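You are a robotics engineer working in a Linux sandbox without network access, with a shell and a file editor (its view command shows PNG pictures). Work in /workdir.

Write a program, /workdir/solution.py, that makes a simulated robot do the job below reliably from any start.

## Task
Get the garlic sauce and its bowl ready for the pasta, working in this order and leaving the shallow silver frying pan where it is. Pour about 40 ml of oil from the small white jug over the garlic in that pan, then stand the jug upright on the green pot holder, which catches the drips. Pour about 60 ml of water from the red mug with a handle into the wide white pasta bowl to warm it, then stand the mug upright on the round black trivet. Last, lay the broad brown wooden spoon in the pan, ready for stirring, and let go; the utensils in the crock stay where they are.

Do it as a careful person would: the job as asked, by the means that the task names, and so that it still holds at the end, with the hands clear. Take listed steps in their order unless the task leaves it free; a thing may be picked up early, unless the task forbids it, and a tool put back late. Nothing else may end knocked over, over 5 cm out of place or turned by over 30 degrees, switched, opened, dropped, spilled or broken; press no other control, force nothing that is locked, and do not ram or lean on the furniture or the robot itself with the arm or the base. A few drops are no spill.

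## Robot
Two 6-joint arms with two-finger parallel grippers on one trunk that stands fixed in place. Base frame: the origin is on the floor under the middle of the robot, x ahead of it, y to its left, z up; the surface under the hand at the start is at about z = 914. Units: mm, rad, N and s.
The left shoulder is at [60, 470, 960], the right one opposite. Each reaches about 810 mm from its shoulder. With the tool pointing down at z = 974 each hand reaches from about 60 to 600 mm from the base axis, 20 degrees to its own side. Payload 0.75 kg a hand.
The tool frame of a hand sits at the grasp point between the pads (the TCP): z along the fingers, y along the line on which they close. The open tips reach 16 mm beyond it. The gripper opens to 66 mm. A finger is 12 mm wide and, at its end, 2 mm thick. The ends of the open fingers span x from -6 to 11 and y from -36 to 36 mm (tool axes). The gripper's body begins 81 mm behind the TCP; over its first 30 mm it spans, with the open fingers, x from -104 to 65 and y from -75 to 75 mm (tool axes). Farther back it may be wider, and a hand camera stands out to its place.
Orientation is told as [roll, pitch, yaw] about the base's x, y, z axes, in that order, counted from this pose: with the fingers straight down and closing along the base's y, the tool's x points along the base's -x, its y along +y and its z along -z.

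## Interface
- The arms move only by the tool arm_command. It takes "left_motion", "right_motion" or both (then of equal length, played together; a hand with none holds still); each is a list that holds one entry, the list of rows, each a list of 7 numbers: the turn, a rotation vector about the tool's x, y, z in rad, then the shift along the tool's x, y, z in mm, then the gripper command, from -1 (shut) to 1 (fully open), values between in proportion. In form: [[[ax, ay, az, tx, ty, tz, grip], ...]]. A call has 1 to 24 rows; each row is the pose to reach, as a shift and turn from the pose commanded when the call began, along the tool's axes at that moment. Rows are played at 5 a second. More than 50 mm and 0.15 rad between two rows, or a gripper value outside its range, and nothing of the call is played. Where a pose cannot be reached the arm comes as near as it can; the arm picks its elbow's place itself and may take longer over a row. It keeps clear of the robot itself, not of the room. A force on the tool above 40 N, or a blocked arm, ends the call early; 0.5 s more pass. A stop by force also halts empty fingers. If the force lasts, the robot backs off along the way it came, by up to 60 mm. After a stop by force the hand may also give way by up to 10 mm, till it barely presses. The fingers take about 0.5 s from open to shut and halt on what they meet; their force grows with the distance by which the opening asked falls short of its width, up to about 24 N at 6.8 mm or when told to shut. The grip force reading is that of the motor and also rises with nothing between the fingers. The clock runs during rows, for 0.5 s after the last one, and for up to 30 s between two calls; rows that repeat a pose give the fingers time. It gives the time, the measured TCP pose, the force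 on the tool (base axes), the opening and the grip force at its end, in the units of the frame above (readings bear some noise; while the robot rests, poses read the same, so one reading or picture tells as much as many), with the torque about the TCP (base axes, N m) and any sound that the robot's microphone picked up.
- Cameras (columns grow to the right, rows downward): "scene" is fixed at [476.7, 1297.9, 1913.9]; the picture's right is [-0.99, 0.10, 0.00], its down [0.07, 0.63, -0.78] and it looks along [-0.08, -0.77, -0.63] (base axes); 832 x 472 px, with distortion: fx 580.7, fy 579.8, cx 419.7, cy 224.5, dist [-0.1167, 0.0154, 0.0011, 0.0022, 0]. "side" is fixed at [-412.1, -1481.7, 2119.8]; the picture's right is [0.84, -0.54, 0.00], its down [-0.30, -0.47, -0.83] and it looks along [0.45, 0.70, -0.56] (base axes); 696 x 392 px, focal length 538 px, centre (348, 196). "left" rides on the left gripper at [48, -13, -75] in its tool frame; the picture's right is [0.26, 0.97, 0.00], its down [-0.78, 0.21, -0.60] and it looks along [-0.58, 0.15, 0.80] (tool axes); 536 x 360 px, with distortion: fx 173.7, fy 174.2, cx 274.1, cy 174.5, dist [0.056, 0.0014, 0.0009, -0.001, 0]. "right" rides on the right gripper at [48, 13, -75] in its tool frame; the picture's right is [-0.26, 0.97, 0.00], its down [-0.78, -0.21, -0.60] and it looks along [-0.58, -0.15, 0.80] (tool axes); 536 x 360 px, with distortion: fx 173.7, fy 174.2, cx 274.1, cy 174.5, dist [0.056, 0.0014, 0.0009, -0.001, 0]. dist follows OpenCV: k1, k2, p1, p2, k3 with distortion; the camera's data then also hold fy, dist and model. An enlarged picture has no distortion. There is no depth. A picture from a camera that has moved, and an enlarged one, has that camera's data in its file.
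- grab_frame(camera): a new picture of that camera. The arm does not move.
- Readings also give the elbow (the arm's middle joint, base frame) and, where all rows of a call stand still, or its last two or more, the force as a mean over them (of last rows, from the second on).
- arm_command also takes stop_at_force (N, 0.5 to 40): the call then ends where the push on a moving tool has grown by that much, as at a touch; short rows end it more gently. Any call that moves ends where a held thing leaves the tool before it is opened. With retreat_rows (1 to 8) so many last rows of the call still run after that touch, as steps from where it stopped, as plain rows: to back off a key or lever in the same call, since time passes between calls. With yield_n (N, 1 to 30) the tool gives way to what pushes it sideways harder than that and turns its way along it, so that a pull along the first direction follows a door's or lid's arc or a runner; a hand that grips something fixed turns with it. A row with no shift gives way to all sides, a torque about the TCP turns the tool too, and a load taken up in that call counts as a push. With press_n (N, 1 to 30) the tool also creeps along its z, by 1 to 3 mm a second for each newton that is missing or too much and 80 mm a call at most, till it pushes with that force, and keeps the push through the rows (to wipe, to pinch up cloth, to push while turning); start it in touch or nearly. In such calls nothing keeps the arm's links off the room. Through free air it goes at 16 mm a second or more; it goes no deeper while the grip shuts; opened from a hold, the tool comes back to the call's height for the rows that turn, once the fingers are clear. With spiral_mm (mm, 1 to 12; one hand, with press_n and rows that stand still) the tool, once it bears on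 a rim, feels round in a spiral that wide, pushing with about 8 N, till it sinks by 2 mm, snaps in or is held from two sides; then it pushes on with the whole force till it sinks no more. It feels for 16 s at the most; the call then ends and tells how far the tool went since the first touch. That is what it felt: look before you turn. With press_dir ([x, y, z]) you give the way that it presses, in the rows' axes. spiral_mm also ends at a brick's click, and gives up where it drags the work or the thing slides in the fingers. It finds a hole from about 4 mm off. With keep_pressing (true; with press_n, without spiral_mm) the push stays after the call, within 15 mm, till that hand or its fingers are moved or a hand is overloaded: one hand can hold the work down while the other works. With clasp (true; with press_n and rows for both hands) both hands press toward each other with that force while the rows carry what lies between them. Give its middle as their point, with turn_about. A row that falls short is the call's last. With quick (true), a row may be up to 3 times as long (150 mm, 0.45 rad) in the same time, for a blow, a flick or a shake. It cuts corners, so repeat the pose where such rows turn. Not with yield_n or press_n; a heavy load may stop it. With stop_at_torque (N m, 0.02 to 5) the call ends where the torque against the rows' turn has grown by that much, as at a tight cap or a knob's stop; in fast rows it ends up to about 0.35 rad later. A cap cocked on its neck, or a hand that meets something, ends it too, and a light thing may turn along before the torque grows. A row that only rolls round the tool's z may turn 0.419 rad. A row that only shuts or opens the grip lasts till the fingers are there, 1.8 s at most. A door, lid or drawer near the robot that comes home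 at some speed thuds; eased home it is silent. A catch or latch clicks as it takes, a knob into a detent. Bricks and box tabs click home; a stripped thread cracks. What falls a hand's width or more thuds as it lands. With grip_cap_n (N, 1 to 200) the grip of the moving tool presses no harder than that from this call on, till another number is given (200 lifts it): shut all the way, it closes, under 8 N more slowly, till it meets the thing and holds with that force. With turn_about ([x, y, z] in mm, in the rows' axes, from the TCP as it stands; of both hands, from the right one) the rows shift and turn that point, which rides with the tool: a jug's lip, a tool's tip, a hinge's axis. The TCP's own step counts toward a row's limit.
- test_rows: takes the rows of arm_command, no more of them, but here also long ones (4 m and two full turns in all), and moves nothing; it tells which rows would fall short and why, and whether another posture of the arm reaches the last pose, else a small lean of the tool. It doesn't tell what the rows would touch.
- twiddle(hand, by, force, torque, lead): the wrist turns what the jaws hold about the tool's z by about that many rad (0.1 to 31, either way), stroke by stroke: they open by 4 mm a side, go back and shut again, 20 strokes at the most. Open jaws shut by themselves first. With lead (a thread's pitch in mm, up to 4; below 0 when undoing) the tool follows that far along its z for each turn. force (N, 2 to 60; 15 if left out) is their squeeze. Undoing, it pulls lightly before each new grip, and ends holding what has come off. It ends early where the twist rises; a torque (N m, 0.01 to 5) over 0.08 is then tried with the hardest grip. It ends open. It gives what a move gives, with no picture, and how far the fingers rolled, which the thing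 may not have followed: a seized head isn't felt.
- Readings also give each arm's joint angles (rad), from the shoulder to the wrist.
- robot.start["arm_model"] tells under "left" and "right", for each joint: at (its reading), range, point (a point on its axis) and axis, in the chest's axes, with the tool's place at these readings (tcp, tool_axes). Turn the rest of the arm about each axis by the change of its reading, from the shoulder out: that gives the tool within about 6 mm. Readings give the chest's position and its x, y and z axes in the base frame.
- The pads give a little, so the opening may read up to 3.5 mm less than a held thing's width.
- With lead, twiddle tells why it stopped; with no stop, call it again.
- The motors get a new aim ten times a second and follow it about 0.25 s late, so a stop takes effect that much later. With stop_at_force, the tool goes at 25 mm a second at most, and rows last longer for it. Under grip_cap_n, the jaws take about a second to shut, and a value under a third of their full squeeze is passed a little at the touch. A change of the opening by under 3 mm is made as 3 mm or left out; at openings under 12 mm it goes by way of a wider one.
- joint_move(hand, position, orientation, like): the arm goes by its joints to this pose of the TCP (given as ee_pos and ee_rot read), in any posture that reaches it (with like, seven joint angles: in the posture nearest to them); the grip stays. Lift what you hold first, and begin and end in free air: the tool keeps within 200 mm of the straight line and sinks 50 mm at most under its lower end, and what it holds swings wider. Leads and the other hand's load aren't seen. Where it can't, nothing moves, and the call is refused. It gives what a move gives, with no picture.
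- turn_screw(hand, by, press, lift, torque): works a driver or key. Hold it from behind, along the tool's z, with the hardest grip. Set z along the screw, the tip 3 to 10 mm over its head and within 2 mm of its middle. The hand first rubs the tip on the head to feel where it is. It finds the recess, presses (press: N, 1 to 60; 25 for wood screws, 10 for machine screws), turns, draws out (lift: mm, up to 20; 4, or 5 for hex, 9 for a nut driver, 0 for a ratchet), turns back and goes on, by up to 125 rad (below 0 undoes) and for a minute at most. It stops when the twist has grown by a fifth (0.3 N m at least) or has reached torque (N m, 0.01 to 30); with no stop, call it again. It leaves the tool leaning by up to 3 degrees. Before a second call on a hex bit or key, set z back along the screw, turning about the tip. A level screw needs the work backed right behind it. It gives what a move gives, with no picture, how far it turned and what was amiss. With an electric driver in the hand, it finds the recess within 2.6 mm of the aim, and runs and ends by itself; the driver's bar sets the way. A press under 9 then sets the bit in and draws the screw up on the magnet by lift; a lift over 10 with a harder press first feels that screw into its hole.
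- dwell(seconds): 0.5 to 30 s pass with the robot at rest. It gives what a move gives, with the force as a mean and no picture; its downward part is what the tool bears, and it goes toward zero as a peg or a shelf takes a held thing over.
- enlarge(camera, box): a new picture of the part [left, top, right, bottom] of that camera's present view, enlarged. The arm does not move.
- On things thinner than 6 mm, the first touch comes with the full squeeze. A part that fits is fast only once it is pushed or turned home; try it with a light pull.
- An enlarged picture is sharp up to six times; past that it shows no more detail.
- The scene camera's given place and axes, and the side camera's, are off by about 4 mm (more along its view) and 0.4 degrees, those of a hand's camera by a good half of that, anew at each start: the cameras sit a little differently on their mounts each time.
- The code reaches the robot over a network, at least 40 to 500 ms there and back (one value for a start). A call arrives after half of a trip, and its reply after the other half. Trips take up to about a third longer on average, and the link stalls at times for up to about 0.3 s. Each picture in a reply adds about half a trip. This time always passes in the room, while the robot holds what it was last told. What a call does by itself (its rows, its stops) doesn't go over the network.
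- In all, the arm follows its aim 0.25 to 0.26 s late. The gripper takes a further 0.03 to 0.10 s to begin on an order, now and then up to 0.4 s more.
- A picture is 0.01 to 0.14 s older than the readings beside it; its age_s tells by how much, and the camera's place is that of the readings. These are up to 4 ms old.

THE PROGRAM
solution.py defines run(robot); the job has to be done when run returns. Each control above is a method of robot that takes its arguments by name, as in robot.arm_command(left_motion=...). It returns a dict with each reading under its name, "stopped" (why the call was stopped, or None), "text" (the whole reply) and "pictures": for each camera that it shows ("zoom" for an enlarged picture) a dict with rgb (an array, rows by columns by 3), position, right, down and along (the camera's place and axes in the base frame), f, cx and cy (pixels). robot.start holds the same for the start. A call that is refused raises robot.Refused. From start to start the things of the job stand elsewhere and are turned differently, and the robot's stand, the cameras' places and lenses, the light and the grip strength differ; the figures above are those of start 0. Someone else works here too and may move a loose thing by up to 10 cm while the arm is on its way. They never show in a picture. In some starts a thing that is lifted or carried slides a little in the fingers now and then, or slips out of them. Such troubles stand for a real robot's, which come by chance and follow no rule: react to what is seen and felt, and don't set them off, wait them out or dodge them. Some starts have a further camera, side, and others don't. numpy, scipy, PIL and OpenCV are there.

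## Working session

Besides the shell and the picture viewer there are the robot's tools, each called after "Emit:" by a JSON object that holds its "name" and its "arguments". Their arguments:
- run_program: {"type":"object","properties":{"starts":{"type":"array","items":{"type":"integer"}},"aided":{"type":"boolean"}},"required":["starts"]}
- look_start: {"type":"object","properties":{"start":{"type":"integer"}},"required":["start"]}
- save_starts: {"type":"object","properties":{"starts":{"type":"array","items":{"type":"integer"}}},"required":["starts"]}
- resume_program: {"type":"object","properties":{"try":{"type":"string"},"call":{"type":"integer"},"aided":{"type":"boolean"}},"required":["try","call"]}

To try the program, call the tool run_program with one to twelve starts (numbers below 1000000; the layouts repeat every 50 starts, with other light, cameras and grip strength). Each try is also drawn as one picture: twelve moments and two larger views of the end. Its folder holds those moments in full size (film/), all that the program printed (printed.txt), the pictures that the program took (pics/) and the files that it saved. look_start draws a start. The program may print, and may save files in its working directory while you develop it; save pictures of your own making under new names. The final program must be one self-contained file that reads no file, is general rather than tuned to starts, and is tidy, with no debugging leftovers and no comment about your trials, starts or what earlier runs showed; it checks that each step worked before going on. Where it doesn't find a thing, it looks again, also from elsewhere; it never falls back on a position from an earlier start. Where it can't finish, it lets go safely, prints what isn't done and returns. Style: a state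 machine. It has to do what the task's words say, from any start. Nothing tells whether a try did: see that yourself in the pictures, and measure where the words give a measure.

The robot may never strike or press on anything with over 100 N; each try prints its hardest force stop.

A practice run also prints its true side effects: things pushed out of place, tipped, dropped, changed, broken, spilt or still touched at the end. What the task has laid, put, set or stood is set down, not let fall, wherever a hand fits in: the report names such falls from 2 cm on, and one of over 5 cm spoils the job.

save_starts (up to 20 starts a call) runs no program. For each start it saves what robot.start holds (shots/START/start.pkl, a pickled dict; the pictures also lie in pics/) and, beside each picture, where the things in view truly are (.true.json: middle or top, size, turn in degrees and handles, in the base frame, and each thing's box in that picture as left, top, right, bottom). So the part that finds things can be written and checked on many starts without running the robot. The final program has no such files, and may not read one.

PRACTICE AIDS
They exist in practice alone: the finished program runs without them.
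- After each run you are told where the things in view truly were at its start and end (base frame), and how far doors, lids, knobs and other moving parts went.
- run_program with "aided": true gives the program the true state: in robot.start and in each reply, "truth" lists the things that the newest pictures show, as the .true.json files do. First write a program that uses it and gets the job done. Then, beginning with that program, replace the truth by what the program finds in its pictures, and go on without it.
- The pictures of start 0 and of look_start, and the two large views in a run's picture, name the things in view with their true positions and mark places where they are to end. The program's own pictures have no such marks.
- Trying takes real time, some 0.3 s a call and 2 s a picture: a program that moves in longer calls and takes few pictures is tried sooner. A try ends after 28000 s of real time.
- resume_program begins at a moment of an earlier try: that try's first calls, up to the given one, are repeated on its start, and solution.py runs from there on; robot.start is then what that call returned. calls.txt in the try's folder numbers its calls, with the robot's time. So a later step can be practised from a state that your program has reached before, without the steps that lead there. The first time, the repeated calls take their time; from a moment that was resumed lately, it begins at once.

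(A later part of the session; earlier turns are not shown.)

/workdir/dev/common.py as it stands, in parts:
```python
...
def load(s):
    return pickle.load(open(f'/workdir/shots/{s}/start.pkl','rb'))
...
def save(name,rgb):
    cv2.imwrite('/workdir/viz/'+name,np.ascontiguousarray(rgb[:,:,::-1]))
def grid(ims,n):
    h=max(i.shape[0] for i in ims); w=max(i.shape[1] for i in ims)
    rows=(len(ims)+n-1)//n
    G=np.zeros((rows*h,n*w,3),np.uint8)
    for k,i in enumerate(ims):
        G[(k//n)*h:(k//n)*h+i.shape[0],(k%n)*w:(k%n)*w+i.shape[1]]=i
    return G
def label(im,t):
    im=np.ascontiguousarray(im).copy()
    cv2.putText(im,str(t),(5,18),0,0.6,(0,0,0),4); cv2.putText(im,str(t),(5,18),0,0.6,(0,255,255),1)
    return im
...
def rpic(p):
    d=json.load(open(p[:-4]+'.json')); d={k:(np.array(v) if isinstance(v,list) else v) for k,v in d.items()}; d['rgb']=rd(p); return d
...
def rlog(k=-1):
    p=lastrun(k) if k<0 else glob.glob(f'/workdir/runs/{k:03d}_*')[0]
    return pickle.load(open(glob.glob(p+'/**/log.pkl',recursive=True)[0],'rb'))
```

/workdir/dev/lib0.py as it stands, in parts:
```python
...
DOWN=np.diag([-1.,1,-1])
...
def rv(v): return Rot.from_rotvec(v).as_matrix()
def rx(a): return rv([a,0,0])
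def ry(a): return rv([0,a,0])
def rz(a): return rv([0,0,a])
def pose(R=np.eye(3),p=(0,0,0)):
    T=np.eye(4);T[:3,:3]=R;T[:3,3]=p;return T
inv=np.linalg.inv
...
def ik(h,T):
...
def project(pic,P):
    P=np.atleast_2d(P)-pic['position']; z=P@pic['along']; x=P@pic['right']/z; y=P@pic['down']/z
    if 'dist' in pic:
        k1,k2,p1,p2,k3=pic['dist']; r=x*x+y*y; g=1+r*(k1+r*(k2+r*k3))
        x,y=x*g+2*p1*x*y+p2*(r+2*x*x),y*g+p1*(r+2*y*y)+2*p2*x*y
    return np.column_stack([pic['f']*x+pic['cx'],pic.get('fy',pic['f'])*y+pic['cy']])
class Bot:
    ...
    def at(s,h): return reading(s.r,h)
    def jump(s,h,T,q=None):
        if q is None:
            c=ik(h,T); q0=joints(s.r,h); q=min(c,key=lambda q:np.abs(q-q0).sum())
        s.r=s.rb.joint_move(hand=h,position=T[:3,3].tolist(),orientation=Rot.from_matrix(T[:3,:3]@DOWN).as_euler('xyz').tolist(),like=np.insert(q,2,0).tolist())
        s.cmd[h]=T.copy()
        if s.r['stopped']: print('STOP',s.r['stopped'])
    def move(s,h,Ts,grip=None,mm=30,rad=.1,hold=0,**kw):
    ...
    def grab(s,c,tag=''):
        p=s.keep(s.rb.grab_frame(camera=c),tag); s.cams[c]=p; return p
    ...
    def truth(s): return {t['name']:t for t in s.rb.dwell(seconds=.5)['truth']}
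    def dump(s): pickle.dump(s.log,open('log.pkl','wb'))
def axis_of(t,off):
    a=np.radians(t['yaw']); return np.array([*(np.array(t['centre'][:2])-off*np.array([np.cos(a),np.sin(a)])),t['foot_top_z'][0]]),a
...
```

View /workdir/viz/a.png

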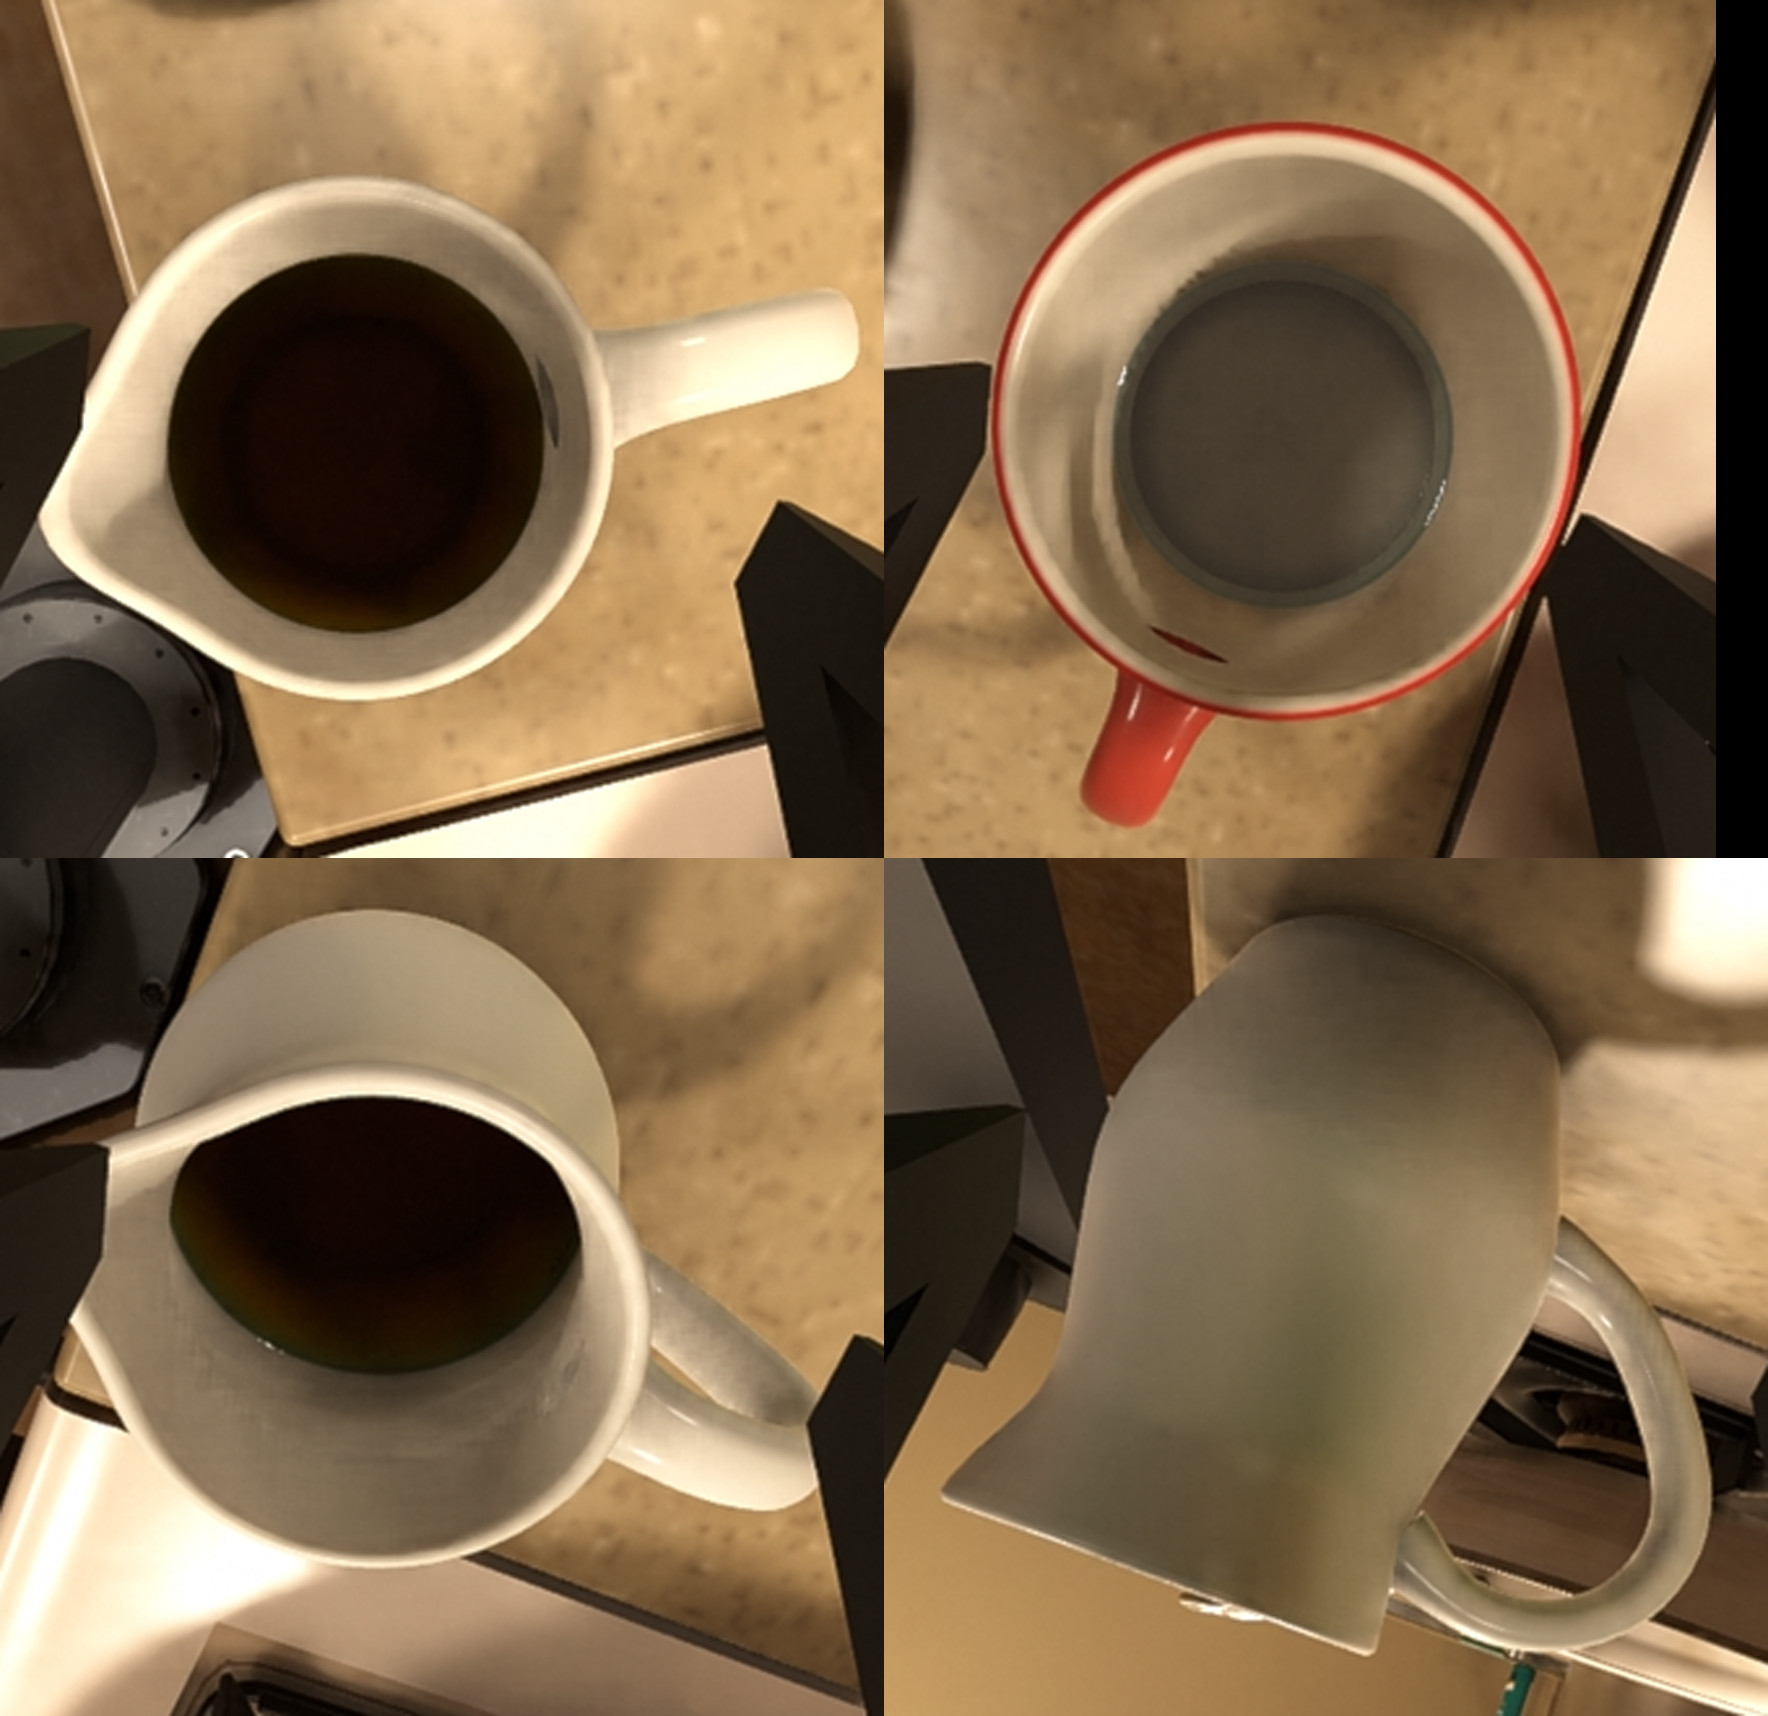

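```bash
cd /workdir/dev; cat > fit0.py <<'E'
from lib0 import *
from common import *
from scipy.optimize import least_squares
from scipy.interpolate import PchipInterpolator as PC
def campose(p): return pose(np.column_stack([p[k] for k in('right','down','along')]),p['position'])
def withpose(p,C):
    p=dict(p); p.update(right=C[:3,0],down=C[:3,1],along=C[:3,2],position=C[:3,3]); return p
def tf(T,P): return P@T[:3,:3].T+T[:3,3]
def circle(r,z,n=72,a0=0,a1=2*np.pi):
    a=np.linspace(a0,a1,n,endpoint=False); c,s=np.cos(a),np.sin(a)
    return np.column_stack([r*c,r*s,z+0*a]),np.column_stack([-s,c,0*a])
def feat(rgb,sig=1.):
    f=np.log(cv2.GaussianBlur(rgb.astype(np.float32),(0,0),sig)+12)
    l=f.mean(2); return np.dstack([l,2.5*(f[...,0]-f[...,1]),2.5*(f[...,1]-f[...,2])])
def normals(pic,P,D):
    uv=project(pic,P); t=project(pic,P+.2*D)-uv; t/=np.linalg.norm(t,axis=1)[:,None]+1e-9
    return uv,np.column_stack([-t[:,1],t[:,0]])
def profiles(F,uv,n,span,step=.5):
    s=np.arange(-span,span+1e-6,step); g=(uv[:,None]+n[:,None]*s[None,:,None]).astype(np.float32)
    return s,cv2.remap(F,g[...,0],g[...,1],cv2.INTER_LINEAR,borderMode=cv2.BORDER_REPLICATE)
def snap(F,uv,n,span):
    s,pr=profiles(F,uv,n,span); g=np.linalg.norm(np.gradient(pr,axis=1),axis=2)*2
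    k=np.clip((g*np.exp(-.5*(s/span*1.2)**2)).argmax(1),1,len(s)-2); i=np.arange(len(k))
    a,b,c=g[i,k-1],g[i,k],g[i,k+1]; d=np.clip((a-c)/(2*(a-2*b+c)-1e-9),-1,1)
    H,W=F.shape[:2]; ins=(uv[:,0]>3)&(uv[:,0]<W-3)&(uv[:,1]>3)&(uv[:,1]<H-3)
    return uv+n*(s[k]+.5*d)[:,None],np.minimum(b/.05,1)*ins*(b>=a)*(b>=c)
def draw(pic,P,col=(0,255,255),k=1,im=None):
    if im is None: im=cv2.resize(pic['rgb'],None,fx=k,fy=k,interpolation=cv2.INTER_CUBIC)
    for u in project(pic,P):
        if np.abs(u).max()<5000: cv2.circle(im,tuple(np.round(((u+.5)*k-.5)*8).astype(int)),8,col,-1,cv2.LINE_AA,3)
    return im
def ortho(pic,z,x0,x1,y0,y1,st):
    X,Y=np.meshgrid(np.arange(x0,x1,st),np.arange(y0,y1,st),indexing='ij')
    uv=project(pic,np.column_stack([X.ravel(),Y.ravel(),np.full(X.size,z)])).astype(np.float32).reshape(*X.shape,2)
    return cv2.remap(pic['rgb'],uv[...,0],uv[...,1],cv2.INTER_LINEAR)
E
python3 -c "
from fit0 import *
G=[]
for s in (0,4,5,13,21,24):
  d=load(s)
  for c in ('scene','side'):
    G.append(label(ortho(d['pictures'][c],930,150,850,-750,850,2),f'{s} {c}'))
save('a.png',grid(G,2))"
```

```text
(no output)
```

View /workdir/viz/a.png

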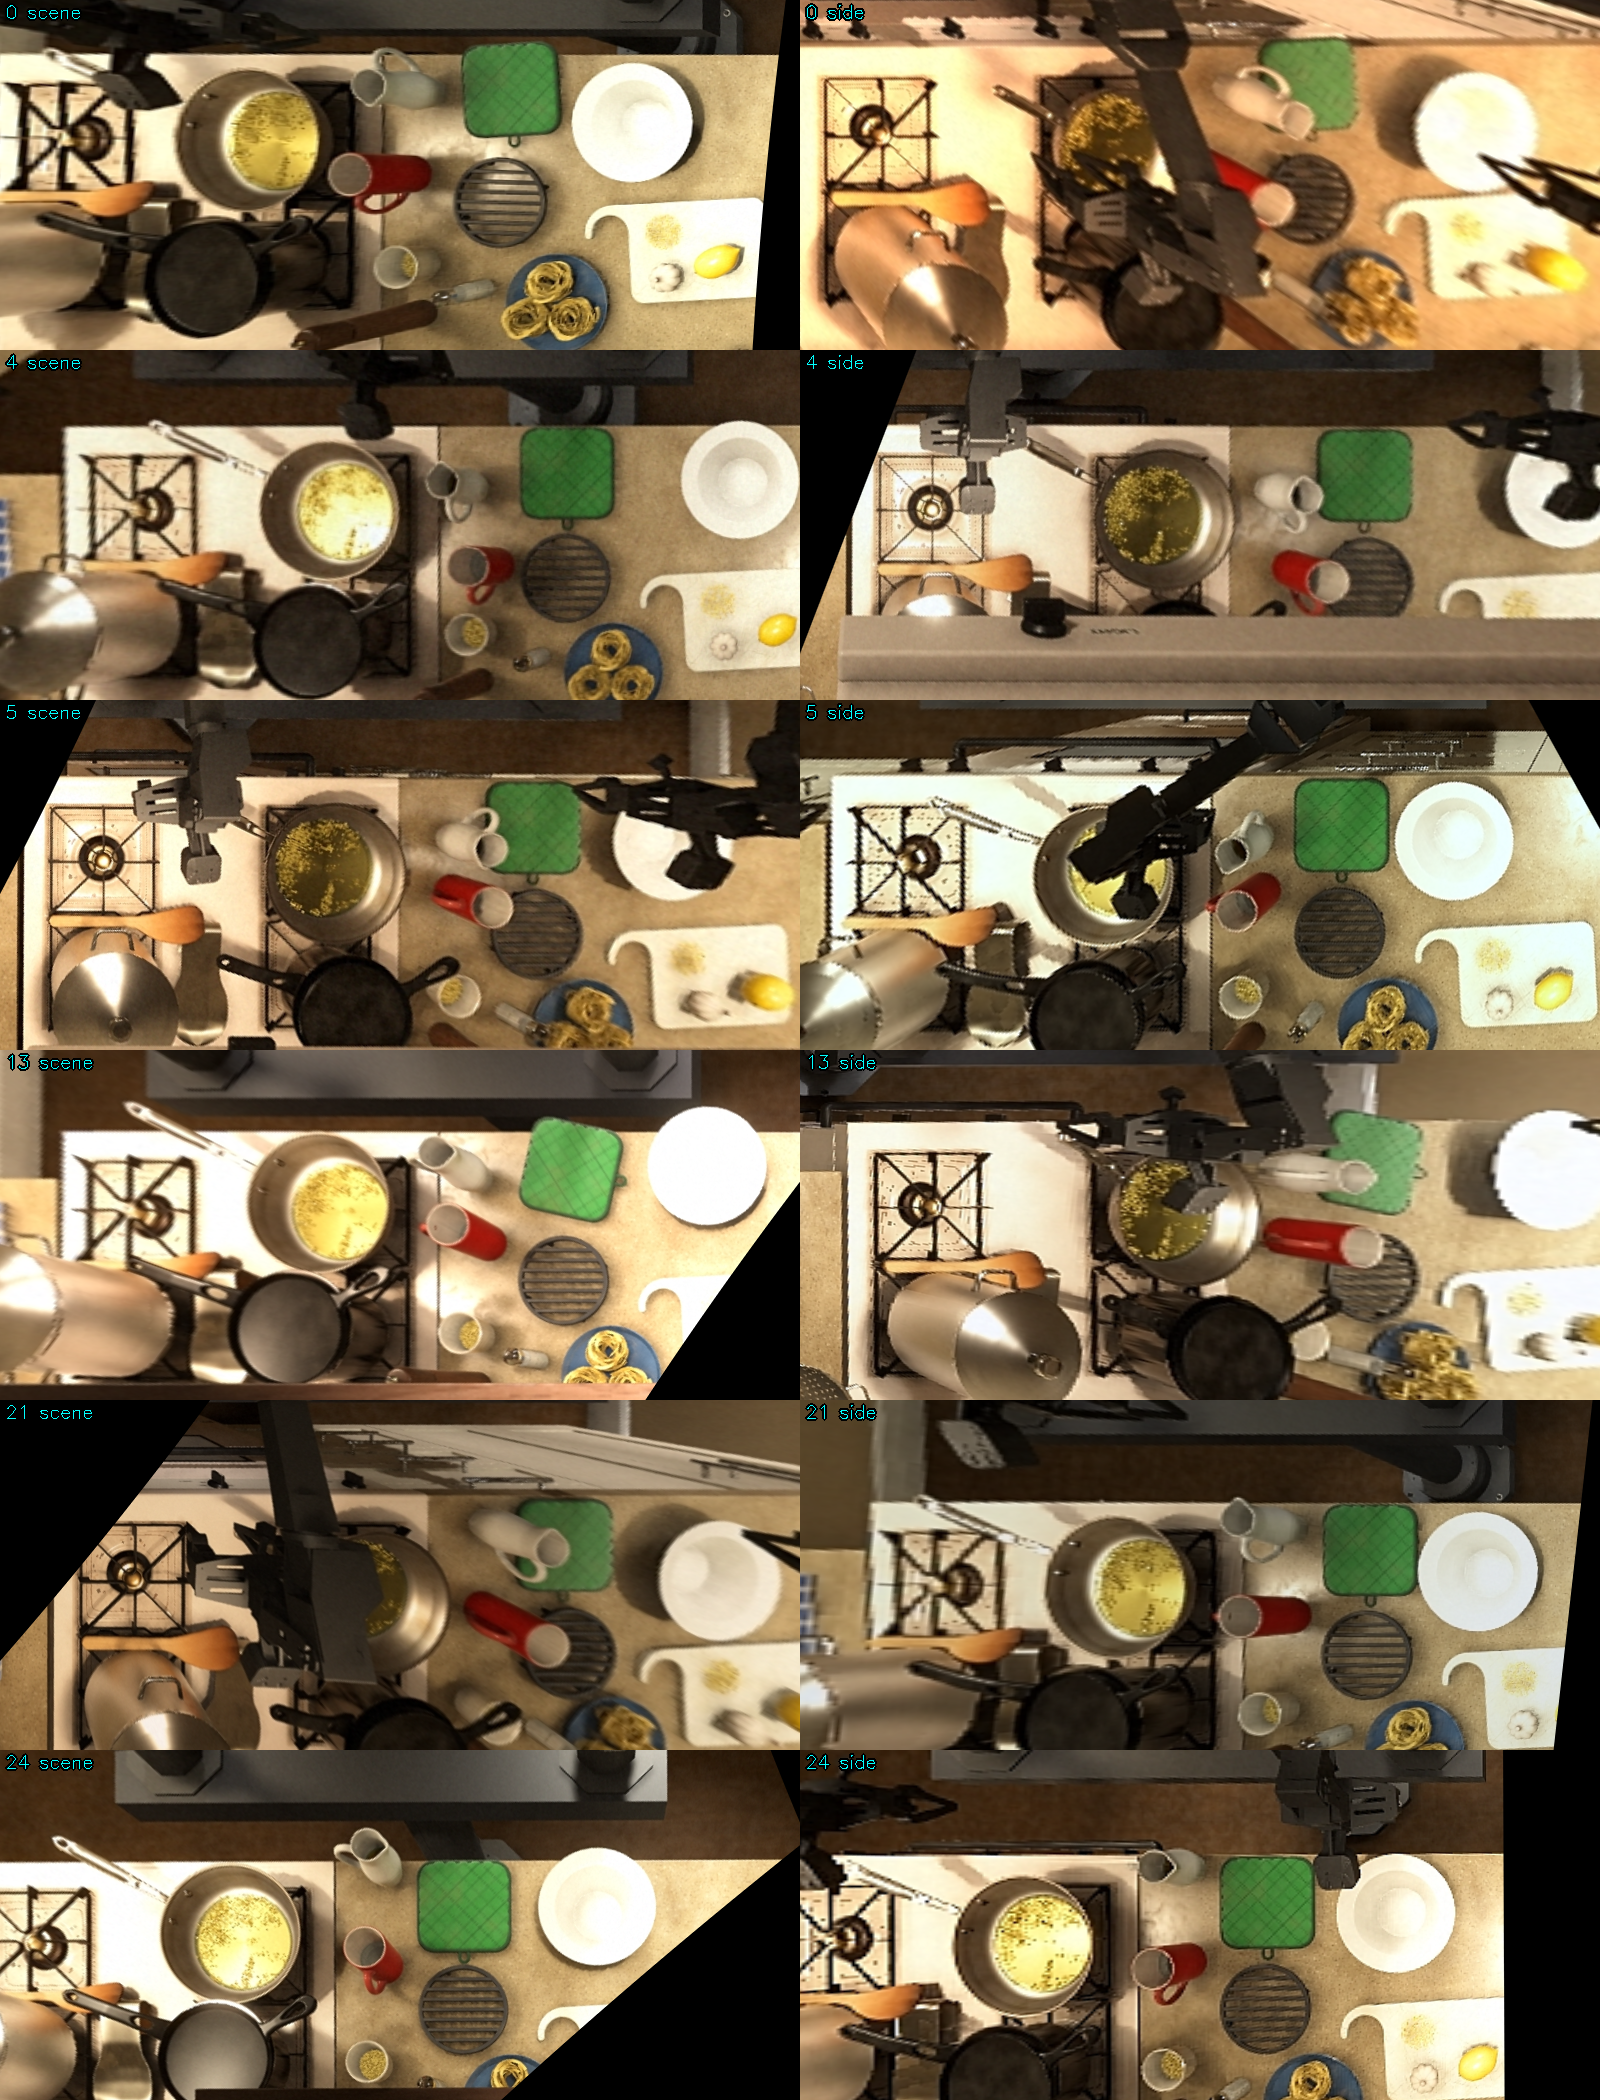

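```bash
cd /workdir/dev; cat > shape.py <<'E'
from fit0 import *
KZ=np.array([0,4,12,22,32,42,54,66,78,88,99.])
KR=np.array([26,28.5,32,36,37.5,37,34,30.5,28.5,29,30.5])
def jug_curves(sh,C):
    r=PC(KZ,sh[:11]); S,w,zs,ztop,rtop=sh[11:16]
    rho=np.hypot(C[0],C[1]); pc=np.arctan2(C[1],C[0]); P=[];D=[]
    z=np.linspace(3,97,40)
    for g in (1,-1):
        f=lambda z:(lambda a:np.column_stack([r(z)*np.cos(a),r(z)*np.sin(a),z,a]))(pc+g*np.arccos(np.clip((r(z)-r(z,1)*(z-C[2]))/rho,-1,1)))
        A=f(z);B=f(z+.2); P.append(A[:,:3]); D.append((B-A)[:,:3]/(np.linalg.norm((B-A)[:,:3],axis=1)[:,None]))
    a=np.linspace(-np.pi,np.pi,90,endpoint=False)
    def rim(a,dr): 
        q=rtop+dr+S*np.exp(-(a/w)**2); return np.column_stack([-q*np.cos(a),-q*np.sin(a),ztop+0*a])
    P.append(rim(a,0));D.append((rim(a+.01,0)-rim(a,0))*3)
    p,d=circle(sh[0]+1,1,24,pc-1.3,pc+1.3);P.append(p);D.append(d)
    return np.vstack(P),np.vstack(D)
def vispts(sh,C,P):
    r=PC(KZ,sh[:11]); t=np.linspace(3,110,50); d=C-P; d/=np.linalg.norm(d,axis=1)[:,None]
    Q=P[:,None]+d[:,None]*t[None,:,None]; z=Q[...,2]; a=np.arctan2(-Q[...,1],-Q[...,0])
    rr=r(np.clip(z,0,99))+sh[11]*np.exp(-(a/sh[12])**2)*np.clip((z-78)/22,0,1)**1.5
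    return ~((z>0)&(z<98.5)&(np.hypot(Q[...,0],Q[...,1])<rr-.5)).any(1)
if __name__=='__main__':
    views=[]
    for k,s,idx in ((5,8,(0,2,3)),(4,1,(0,2,5,7,9))):
        L=rlog(k); t=truth(s)['milk jug']; J,a=axis_of(t,17)
        for i in idx: views.append([L[i]['pic'],pose(rz(a),J)])
    for p in (1,):
        J,a=axis_of(truth(0)['milk jug'],17); views.append([rpic(f'/workdir/runs/003_start0/pics/00{p}_zoom.png'),pose(rz(a),J)])
    sh=np.r_[KR,10,.42,80,99,30.5]
    V=[]
    for pic,O in views:
        pic=withpose(pic,inv(O)@campose(pic)); F=feat(pic['rgb'],1.2)
        P,D=jug_curves(sh,pic['position']); v=vispts(sh,pic['position'],P)
        gx=cv2.Sobel(F,cv2.CV_32F,1,0)/8; gy=cv2.Sobel(F,cv2.CV_32F,0,1)/8; best=None
        for dz in np.linspace(-.08,.08,9):
          for roll in (-.06,0,.06):
            C=campose(pic); C[:3,3]+=dz*(C[:3,3]-[0,0,60])*(pic['f']<1000); C[:3,:3]=C[:3,:3]@rz(roll*(pic['f']<1000)); q=withpose(pic,C)
            uv,n=normals(q,P[v],D[v]); S=np.stack(np.meshgrid(np.arange(-60,61,2),np.arange(-60,61,2)),-1).reshape(-1,2)
            g=np.clip(np.round(uv[None]+S[:,None]).astype(int),0,[F.shape[1]-1,F.shape[0]-1])
            sc=np.minimum(np.linalg.norm(gx[g[...,1],g[...,0]]*n[None,:,0,None]+gy[g[...,1],g[...,0]]*n[None,:,1,None],axis=2),.06).mean(1)
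            if best is None or sc.max()>best[0]: best=(sc.max(),C,S[sc.argmax()])
        C=best[1]; C[:3,:3]=C[:3,:3]@rv([best[2][1]/pic['f'],-best[2][0]/pic['f'],0])
        V.append([withpose(pic,C),F])
    pickle.dump(V,open('jugviews.pkl','wb'))
    G=[]
    for pic,F in V:
        P,D=jug_curves(sh,pic['position']); G.append(draw(pic,P[vispts(sh,pic['position'],P)])[:400,:640])
    save('a.png',grid(G,3))
E
python3 shape.py
```

```text
(no output)
```

View /workdir/viz/a.png

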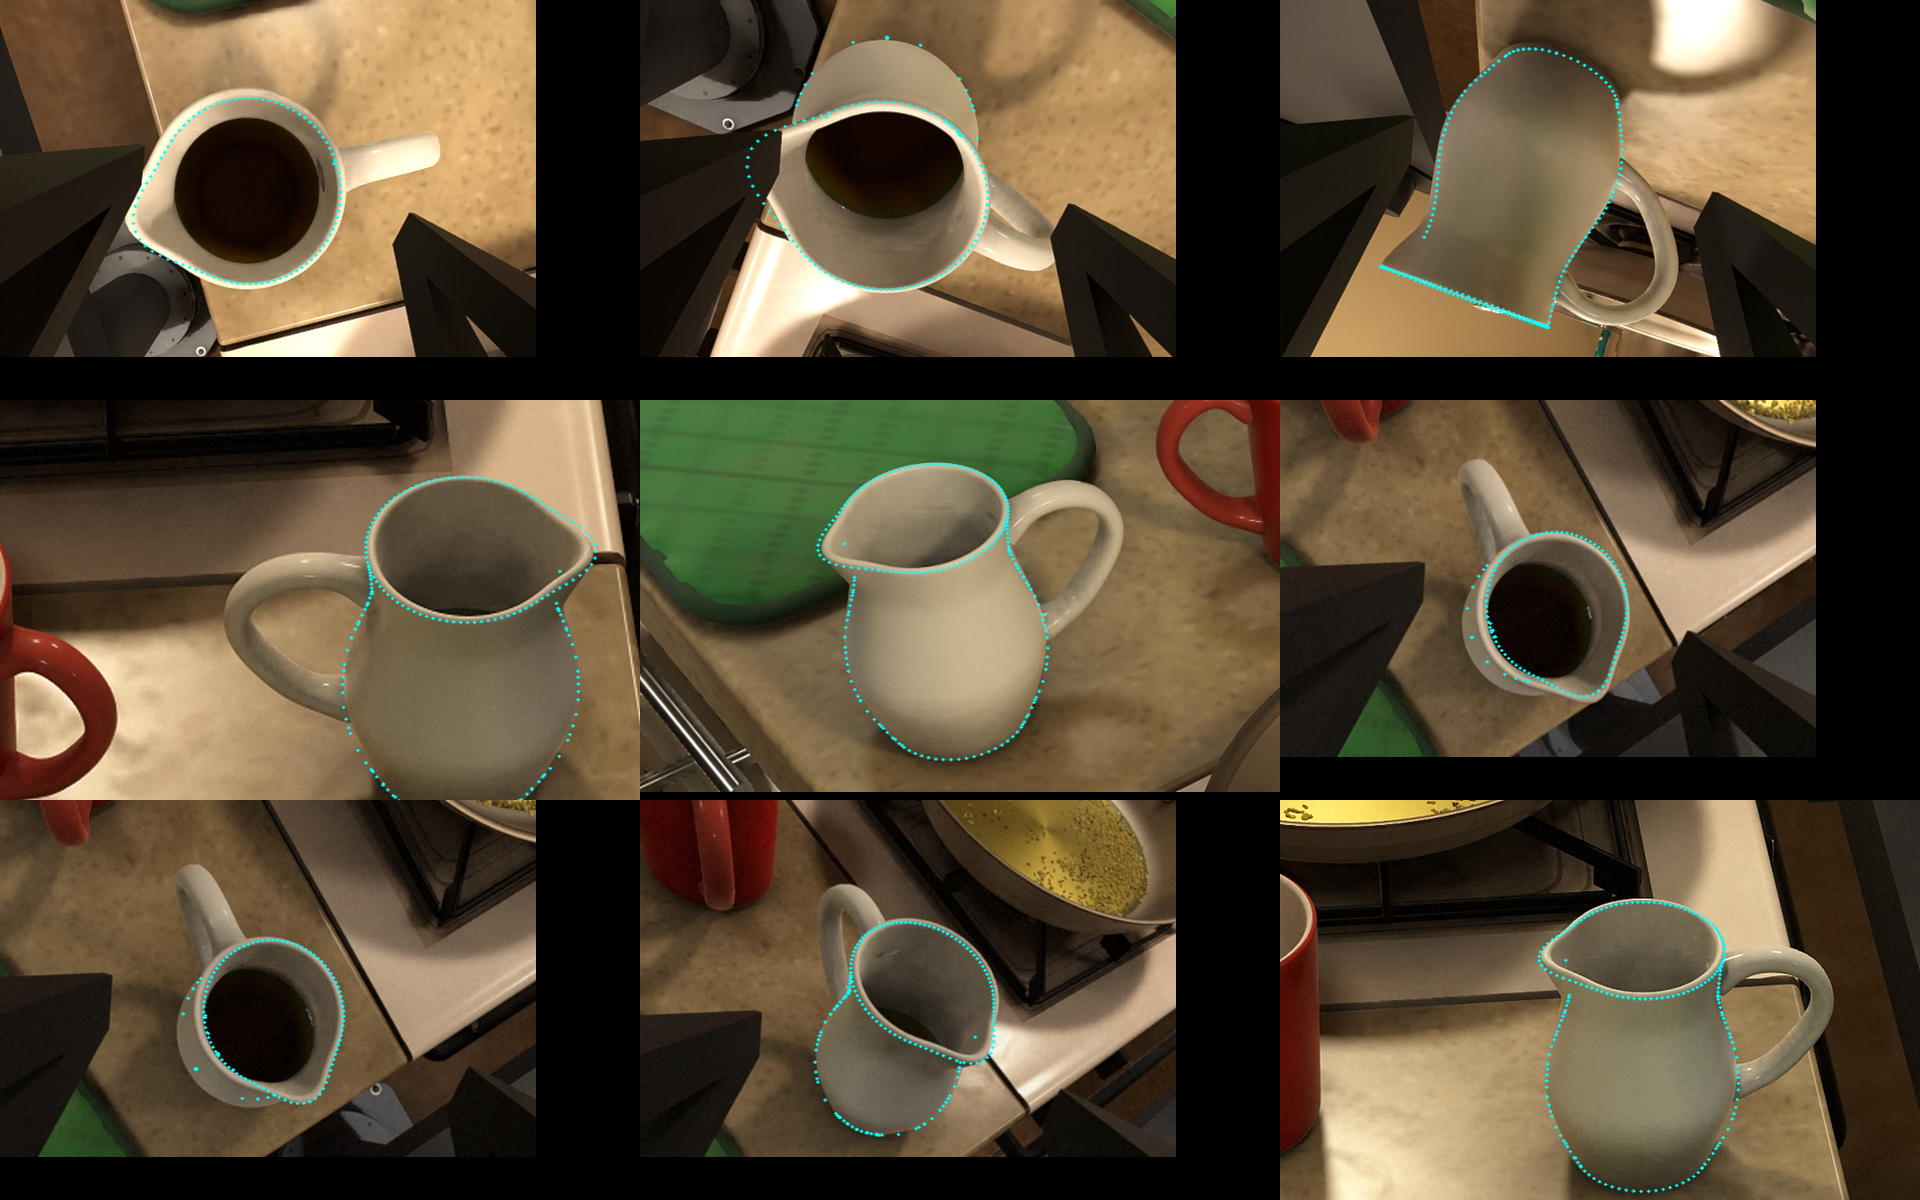

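```bash
cd /workdir/dev; cat > shape2.py <<'E'
from shape import *
V=pickle.load(open('jugviews.pkl','rb')); V=[V[i] for i in (2,3,4,8)]
sh=np.r_[KR,10,.42,80,99,30.5]; X=np.zeros((len(V),6))
def cam(pic,x):
    T=pose(np.eye(3),[0,0,50])@pose(rv(x[:3]),x[3:])@pose(np.eye(3),[0,0,-50]); return withpose(pic,T@campose(pic))
for span in (7,5,4,3,3,2.5):
    M=[]
    for (pic,F),x in zip(V,X):
        q=cam(pic,x); P,D=jug_curves(sh,q['position']); v=vispts(sh,q['position'],P)
        a=np.arctan2(-P[:,1],-P[:,0]); v&=~((np.abs(a)<.9)&(P[:,2]>70)&(P[:,2]<98))
        uv,n=normals(q,P,D); e,w=snap(F,uv,n,span); 
        if pic['f']<1000: v[80:170]&=np.abs(np.abs(a[80:170])-np.pi/2)>1.2
        M.append((e,n,w*v))
    def res(p):
        s=p[:16]; out=[]
        for (pic,F),x,(e,n,w) in zip(V,p[16:].reshape(-1,6),M):
            q=cam(pic,x); P,D=jug_curves(s,q['position']); out.append(((project(q,P)-e)*n).sum(1)*w)
            if pic['f']>1000: out+=[x[:2]/.004,[x[3:]@pic['along']/3]]
            else: out+=[x[:3]/.05,x[3:]/10]
        out+=[np.diff(s[:11]-KR,2)/1.5,(s-sh)/5,[(s[10]-s[15])*5]]
        return np.concatenate(out)
    r=least_squares(res,np.r_[sh,X.ravel()],loss='soft_l1',f_scale=.5,x_scale=np.r_[np.ones(12),.05,1,1,1,np.tile([.02]*3+[1]*3,len(V))],max_nfev=15); sh=r.x[:16]; X=r.x[16:].reshape(-1,6)
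    print(sh,np.median(np.abs(r.fun[r.fun!=0])))
print(X)
# side view resampled onto the handle plane
G=[]
for (pic,F),x in zip(V,X):
    q=cam(pic,x); U,W=np.meshgrid(np.arange(-50,85,.2),np.arange(110,-5,-.2))
    uv=project(q,np.column_stack([U.ravel(),0*U.ravel(),W.ravel()])).astype(np.float32).reshape(*U.shape,2)
    im=cv2.remap(pic['rgb'],uv[...,0],uv[...,1],cv2.INTER_CUBIC)
    for g in range(-50,85,10): cv2.line(im,(int((g+50)*5),0),(int((g+50)*5),600),(0,255,255) if g else (255,0,255),1)
    for g in range(0,110,10): cv2.line(im,(0,int((110-g)*5)),(700,int((110-g)*5)),(0,255,255) if g%50 else (255,0,255),1)
    G.append(im)
pickle.dump((sh,[cam(p,x) for (p,F),x in zip(V,X)]),open('jugfit.pkl','wb'))
save('a.png',grid([G[0],G[3]],2))
E
python3 shape2.py
```

```text
[26.7  29.29 31.98 35.13 37.3  37.03 34.64 31.71 29.21 29.75 30.55  9.62  0.41 80.   98.72 30.57] 0.41133788348188527
[26.92 29.26 31.56 34.78 37.3  36.98 34.47 31.72 29.33 29.87 30.64  9.47  0.4  80.   98.72 30.64] 0.3213349933395301
[27.04 29.18 31.58 34.77 37.29 36.95 34.4  31.66 29.35 29.82 30.68  9.54  0.39 80.   98.67 30.63] 0.30361377389684996
[27.12 29.25 31.66 34.85 37.32 36.95 34.42 31.64 29.34 29.9  30.63  9.79  0.4  80.   98.74 30.56] 0.24385161567864763
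[27.17 29.16 31.68 34.86 37.32 36.97 34.44 31.61 29.38 29.97 30.56  9.88  0.4  80.   98.73 30.52] 0.22081177732435114
[27.18 29.18 31.66 34.87 37.31 36.97 34.47 31.62 29.42 29.92 30.51  9.91  0.4  80.   98.79 30.51] 0.1943799763404903
[[-0.   -0.    0.    0.61 -2.8  -0.46]
 [-0.    0.   -0.03  0.48  1.65  0.86]
 [ 0.02 -0.01 -0.09 -0.25 -0.73 -0.5 ]
 [-0.    0.   -0.11  2.09  3.86 -5.35]]
```

View /workdir/viz/a.png

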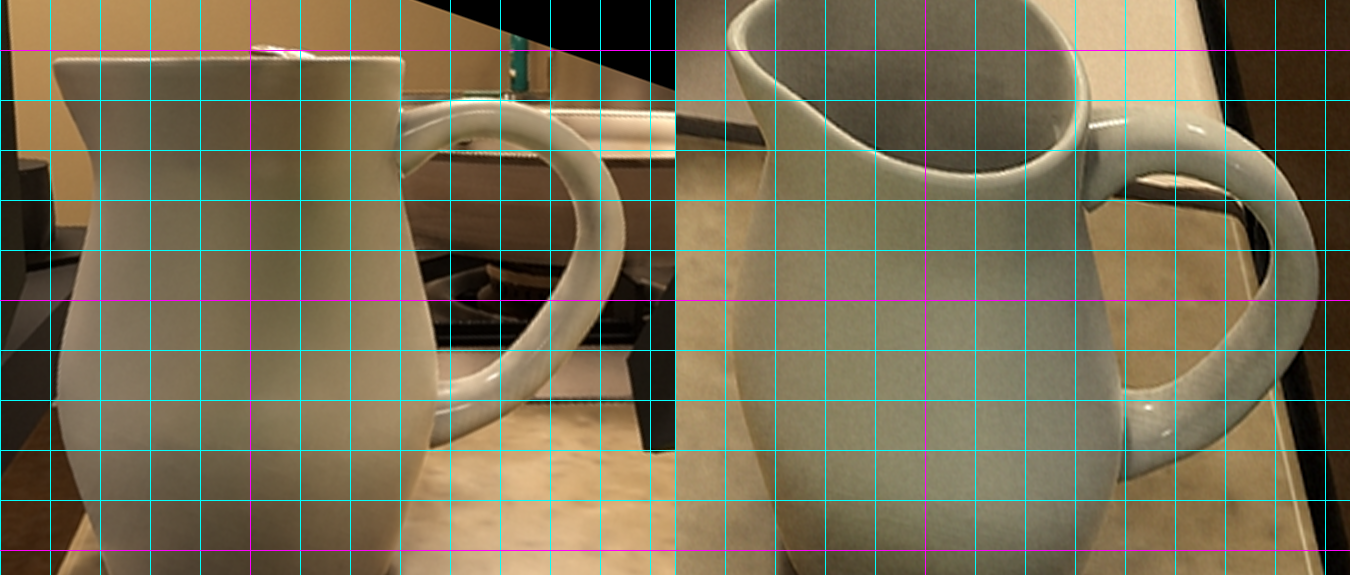

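```bash
cd /workdir/dev; cat >> lib0.py <<'E'
def settle(b,h,T,n=2,**kw):
    for i in range(n):
        A=b.at(h); C=b.cmd[h].copy()
        C[:3,3]+=.8*(T[:3,3]-A[:3,3]); C[:3,:3]=rv(.8*Rot.from_matrix(T[:3,:3]@A[:3,:3].T).as_rotvec())@C[:3,:3]
        b.move(h,C,hold=1,**kw)
def shift(T,d): return pose(T[:3,:3],T[:3,3]+d)
def about(T,p,v): return pose(rv(v)@T[:3,:3],p+rv(v)@(T[:3,3]-p))
def handle_grasp(x,z,pitch,flip):
    return pose(ry(pitch)@DOWN@rz(np.pi*flip),[x,0,z])
def rim_grasp(r,z,phi,lean,flip):
    return pose(rz(phi))@pose(rx(lean)@rz(np.pi/2)@DOWN@rz(np.pi*flip),[r,0,z])
def neck_grasp(z,phi,lean,flip):
    return pose(rz(phi))@pose(rx(lean)@rz(np.pi/2)@DOWN@rz(np.pi*flip),[0,0,z])
def trial(b,h,name,off,G,opening,tag,tilts):
    t=b.truth()[name]; c,a=axis_of(t,off); O=pose(rz(a),c); T=O@G
    pre=shift(T,[0,0,75])
    if not ik(h,T) or not ik(h,pre): print(tag,'no ik'); return
    b.move(h,b.cmd[h],grip=opening); b.jump(h,pre); settle(b,h,pre,1)
    off0=b.cmd[h]@inv(pre)
    b.move(h,off0@T,mm=15); settle(b,h,T,2)
    def rep(w):
        t=b.truth().get(name); A=b.at(h)@inv(G); b.grab(h,tag+' '+w)
        cc=(A@[off,0,50 if off==17 else 47.5,1])[:3]
        print(tag,w,'gap',b.r[h+'_finger_gap'],b.r[h+'_grip_force'],'F',b.r[h+'_contact_force'],'pred',cc.round(0),'tilt %.0f yaw %.0f'%(np.degrees(np.arccos(A[2,2])),np.degrees(np.arctan2(A[1,0],A[0,0]))),'true',t and (t['centre'],t['tilt'],t['yaw']))
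    rep('open')
    b.move(h,b.cmd[h],grip=-1,hold=4); rep('shut'); C0=b.cmd[h].copy()
    U=shift(C0,[0,0,110]); b.move(h,U,mm=15); rep('lift')
    for d in tilts:
        b.move(h,about(U,U[:3,3],O[:3,:3]@np.radians(d)),rad=.08,hold=5); rep(str(d)); b.move(h,U,rad=.08)
    rep('back')
    b.move(h,C0,mm=12); rep('down')
    b.move(h,b.cmd[h],grip=opening,hold=3); b.move(h,shift(b.cmd[h],[0,0,100]))
E
cat > e3.py <<'E'
def run(robot):
    b=Bot(robot); h='left'
    trial(b,h,'milk jug',17,handle_grasp(62,58,0,0),.3,'jug handle',[(0,-48,0)])
    trial(b,h,'milk jug',17,rim_grasp(28.5,91,np.pi/2,0,0),-.1,'jug rim',[(0,-48,0)])
    trial(b,h,'milk jug',17,neck_grasp(82,np.pi/2,0,0),1,'jug neck',[(0,-48,0)])
    trial(b,h,'mug',19,handle_grasp(64,52,.5,1),.3,'mug handle',[(0,-48,0),(45,0,0)])
    trial(b,h,'mug',19,rim_grasp(37,84,np.pi/2-.4,-.5,0),0,'mug rim',[(42,-18,0),(-18,-42,0)])
    b.dump()
E
cat lib0.py e3.py > ../solution.py; python3 -c "
from lib0 import *
from common import *
T=truth(8)
for n,off,G in (('milk jug',17,handle_grasp(62,58,0,0)),('milk jug',17,rim_grasp(28.5,91,np.pi/2,0,0)),('mug',19,handle_grasp(64,52,.5,1)),('mug',19,rim_grasp(37,84,np.pi/2-.4,-.5,0)),('mug',19,rim_grasp(37,84,np.pi/2-.4,-.5,1))):
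    c,a=axis_of(T[n],off); P=pose(rz(a),c)@G; print(P[:3,2],P[:3,0],ik('left',P))"
```

```text
[ 0.  0. -1.] [-1.  0.  0.] [array([ 0.67,  0.29,  1.48, -0.  ,  1.37,  0.67])]
[ 0.  0. -1.] [ 1. -0.  0.] [array([ 0.71,  0.05,  1.69, -0.  ,  1.4 , -2.43])]
[ 0.47 -0.07 -0.88] [-0.87  0.14 -0.48] [array([ 0.62,  0.35,  1.49, -0.28,  0.87,  0.6 ]), array([ 0.62,  0.35,  1.49,  2.86, -0.87, -2.54])]
[-0.41  0.25 -0.88] [-0.74  0.46  0.48] []
[-0.41  0.25 -0.88] [ 0.74 -0.46 -0.48] []
```

```bash
cd /workdir/dev; sed -i 's/rim_grasp(37,84,np.pi\/2-.4,-.5,0)/rim_grasp(37,84,np.pi\/2-.4,.5,0)/' e3.py; cat lib0.py e3.py > ../solution.py
```

```text
(no output)
```

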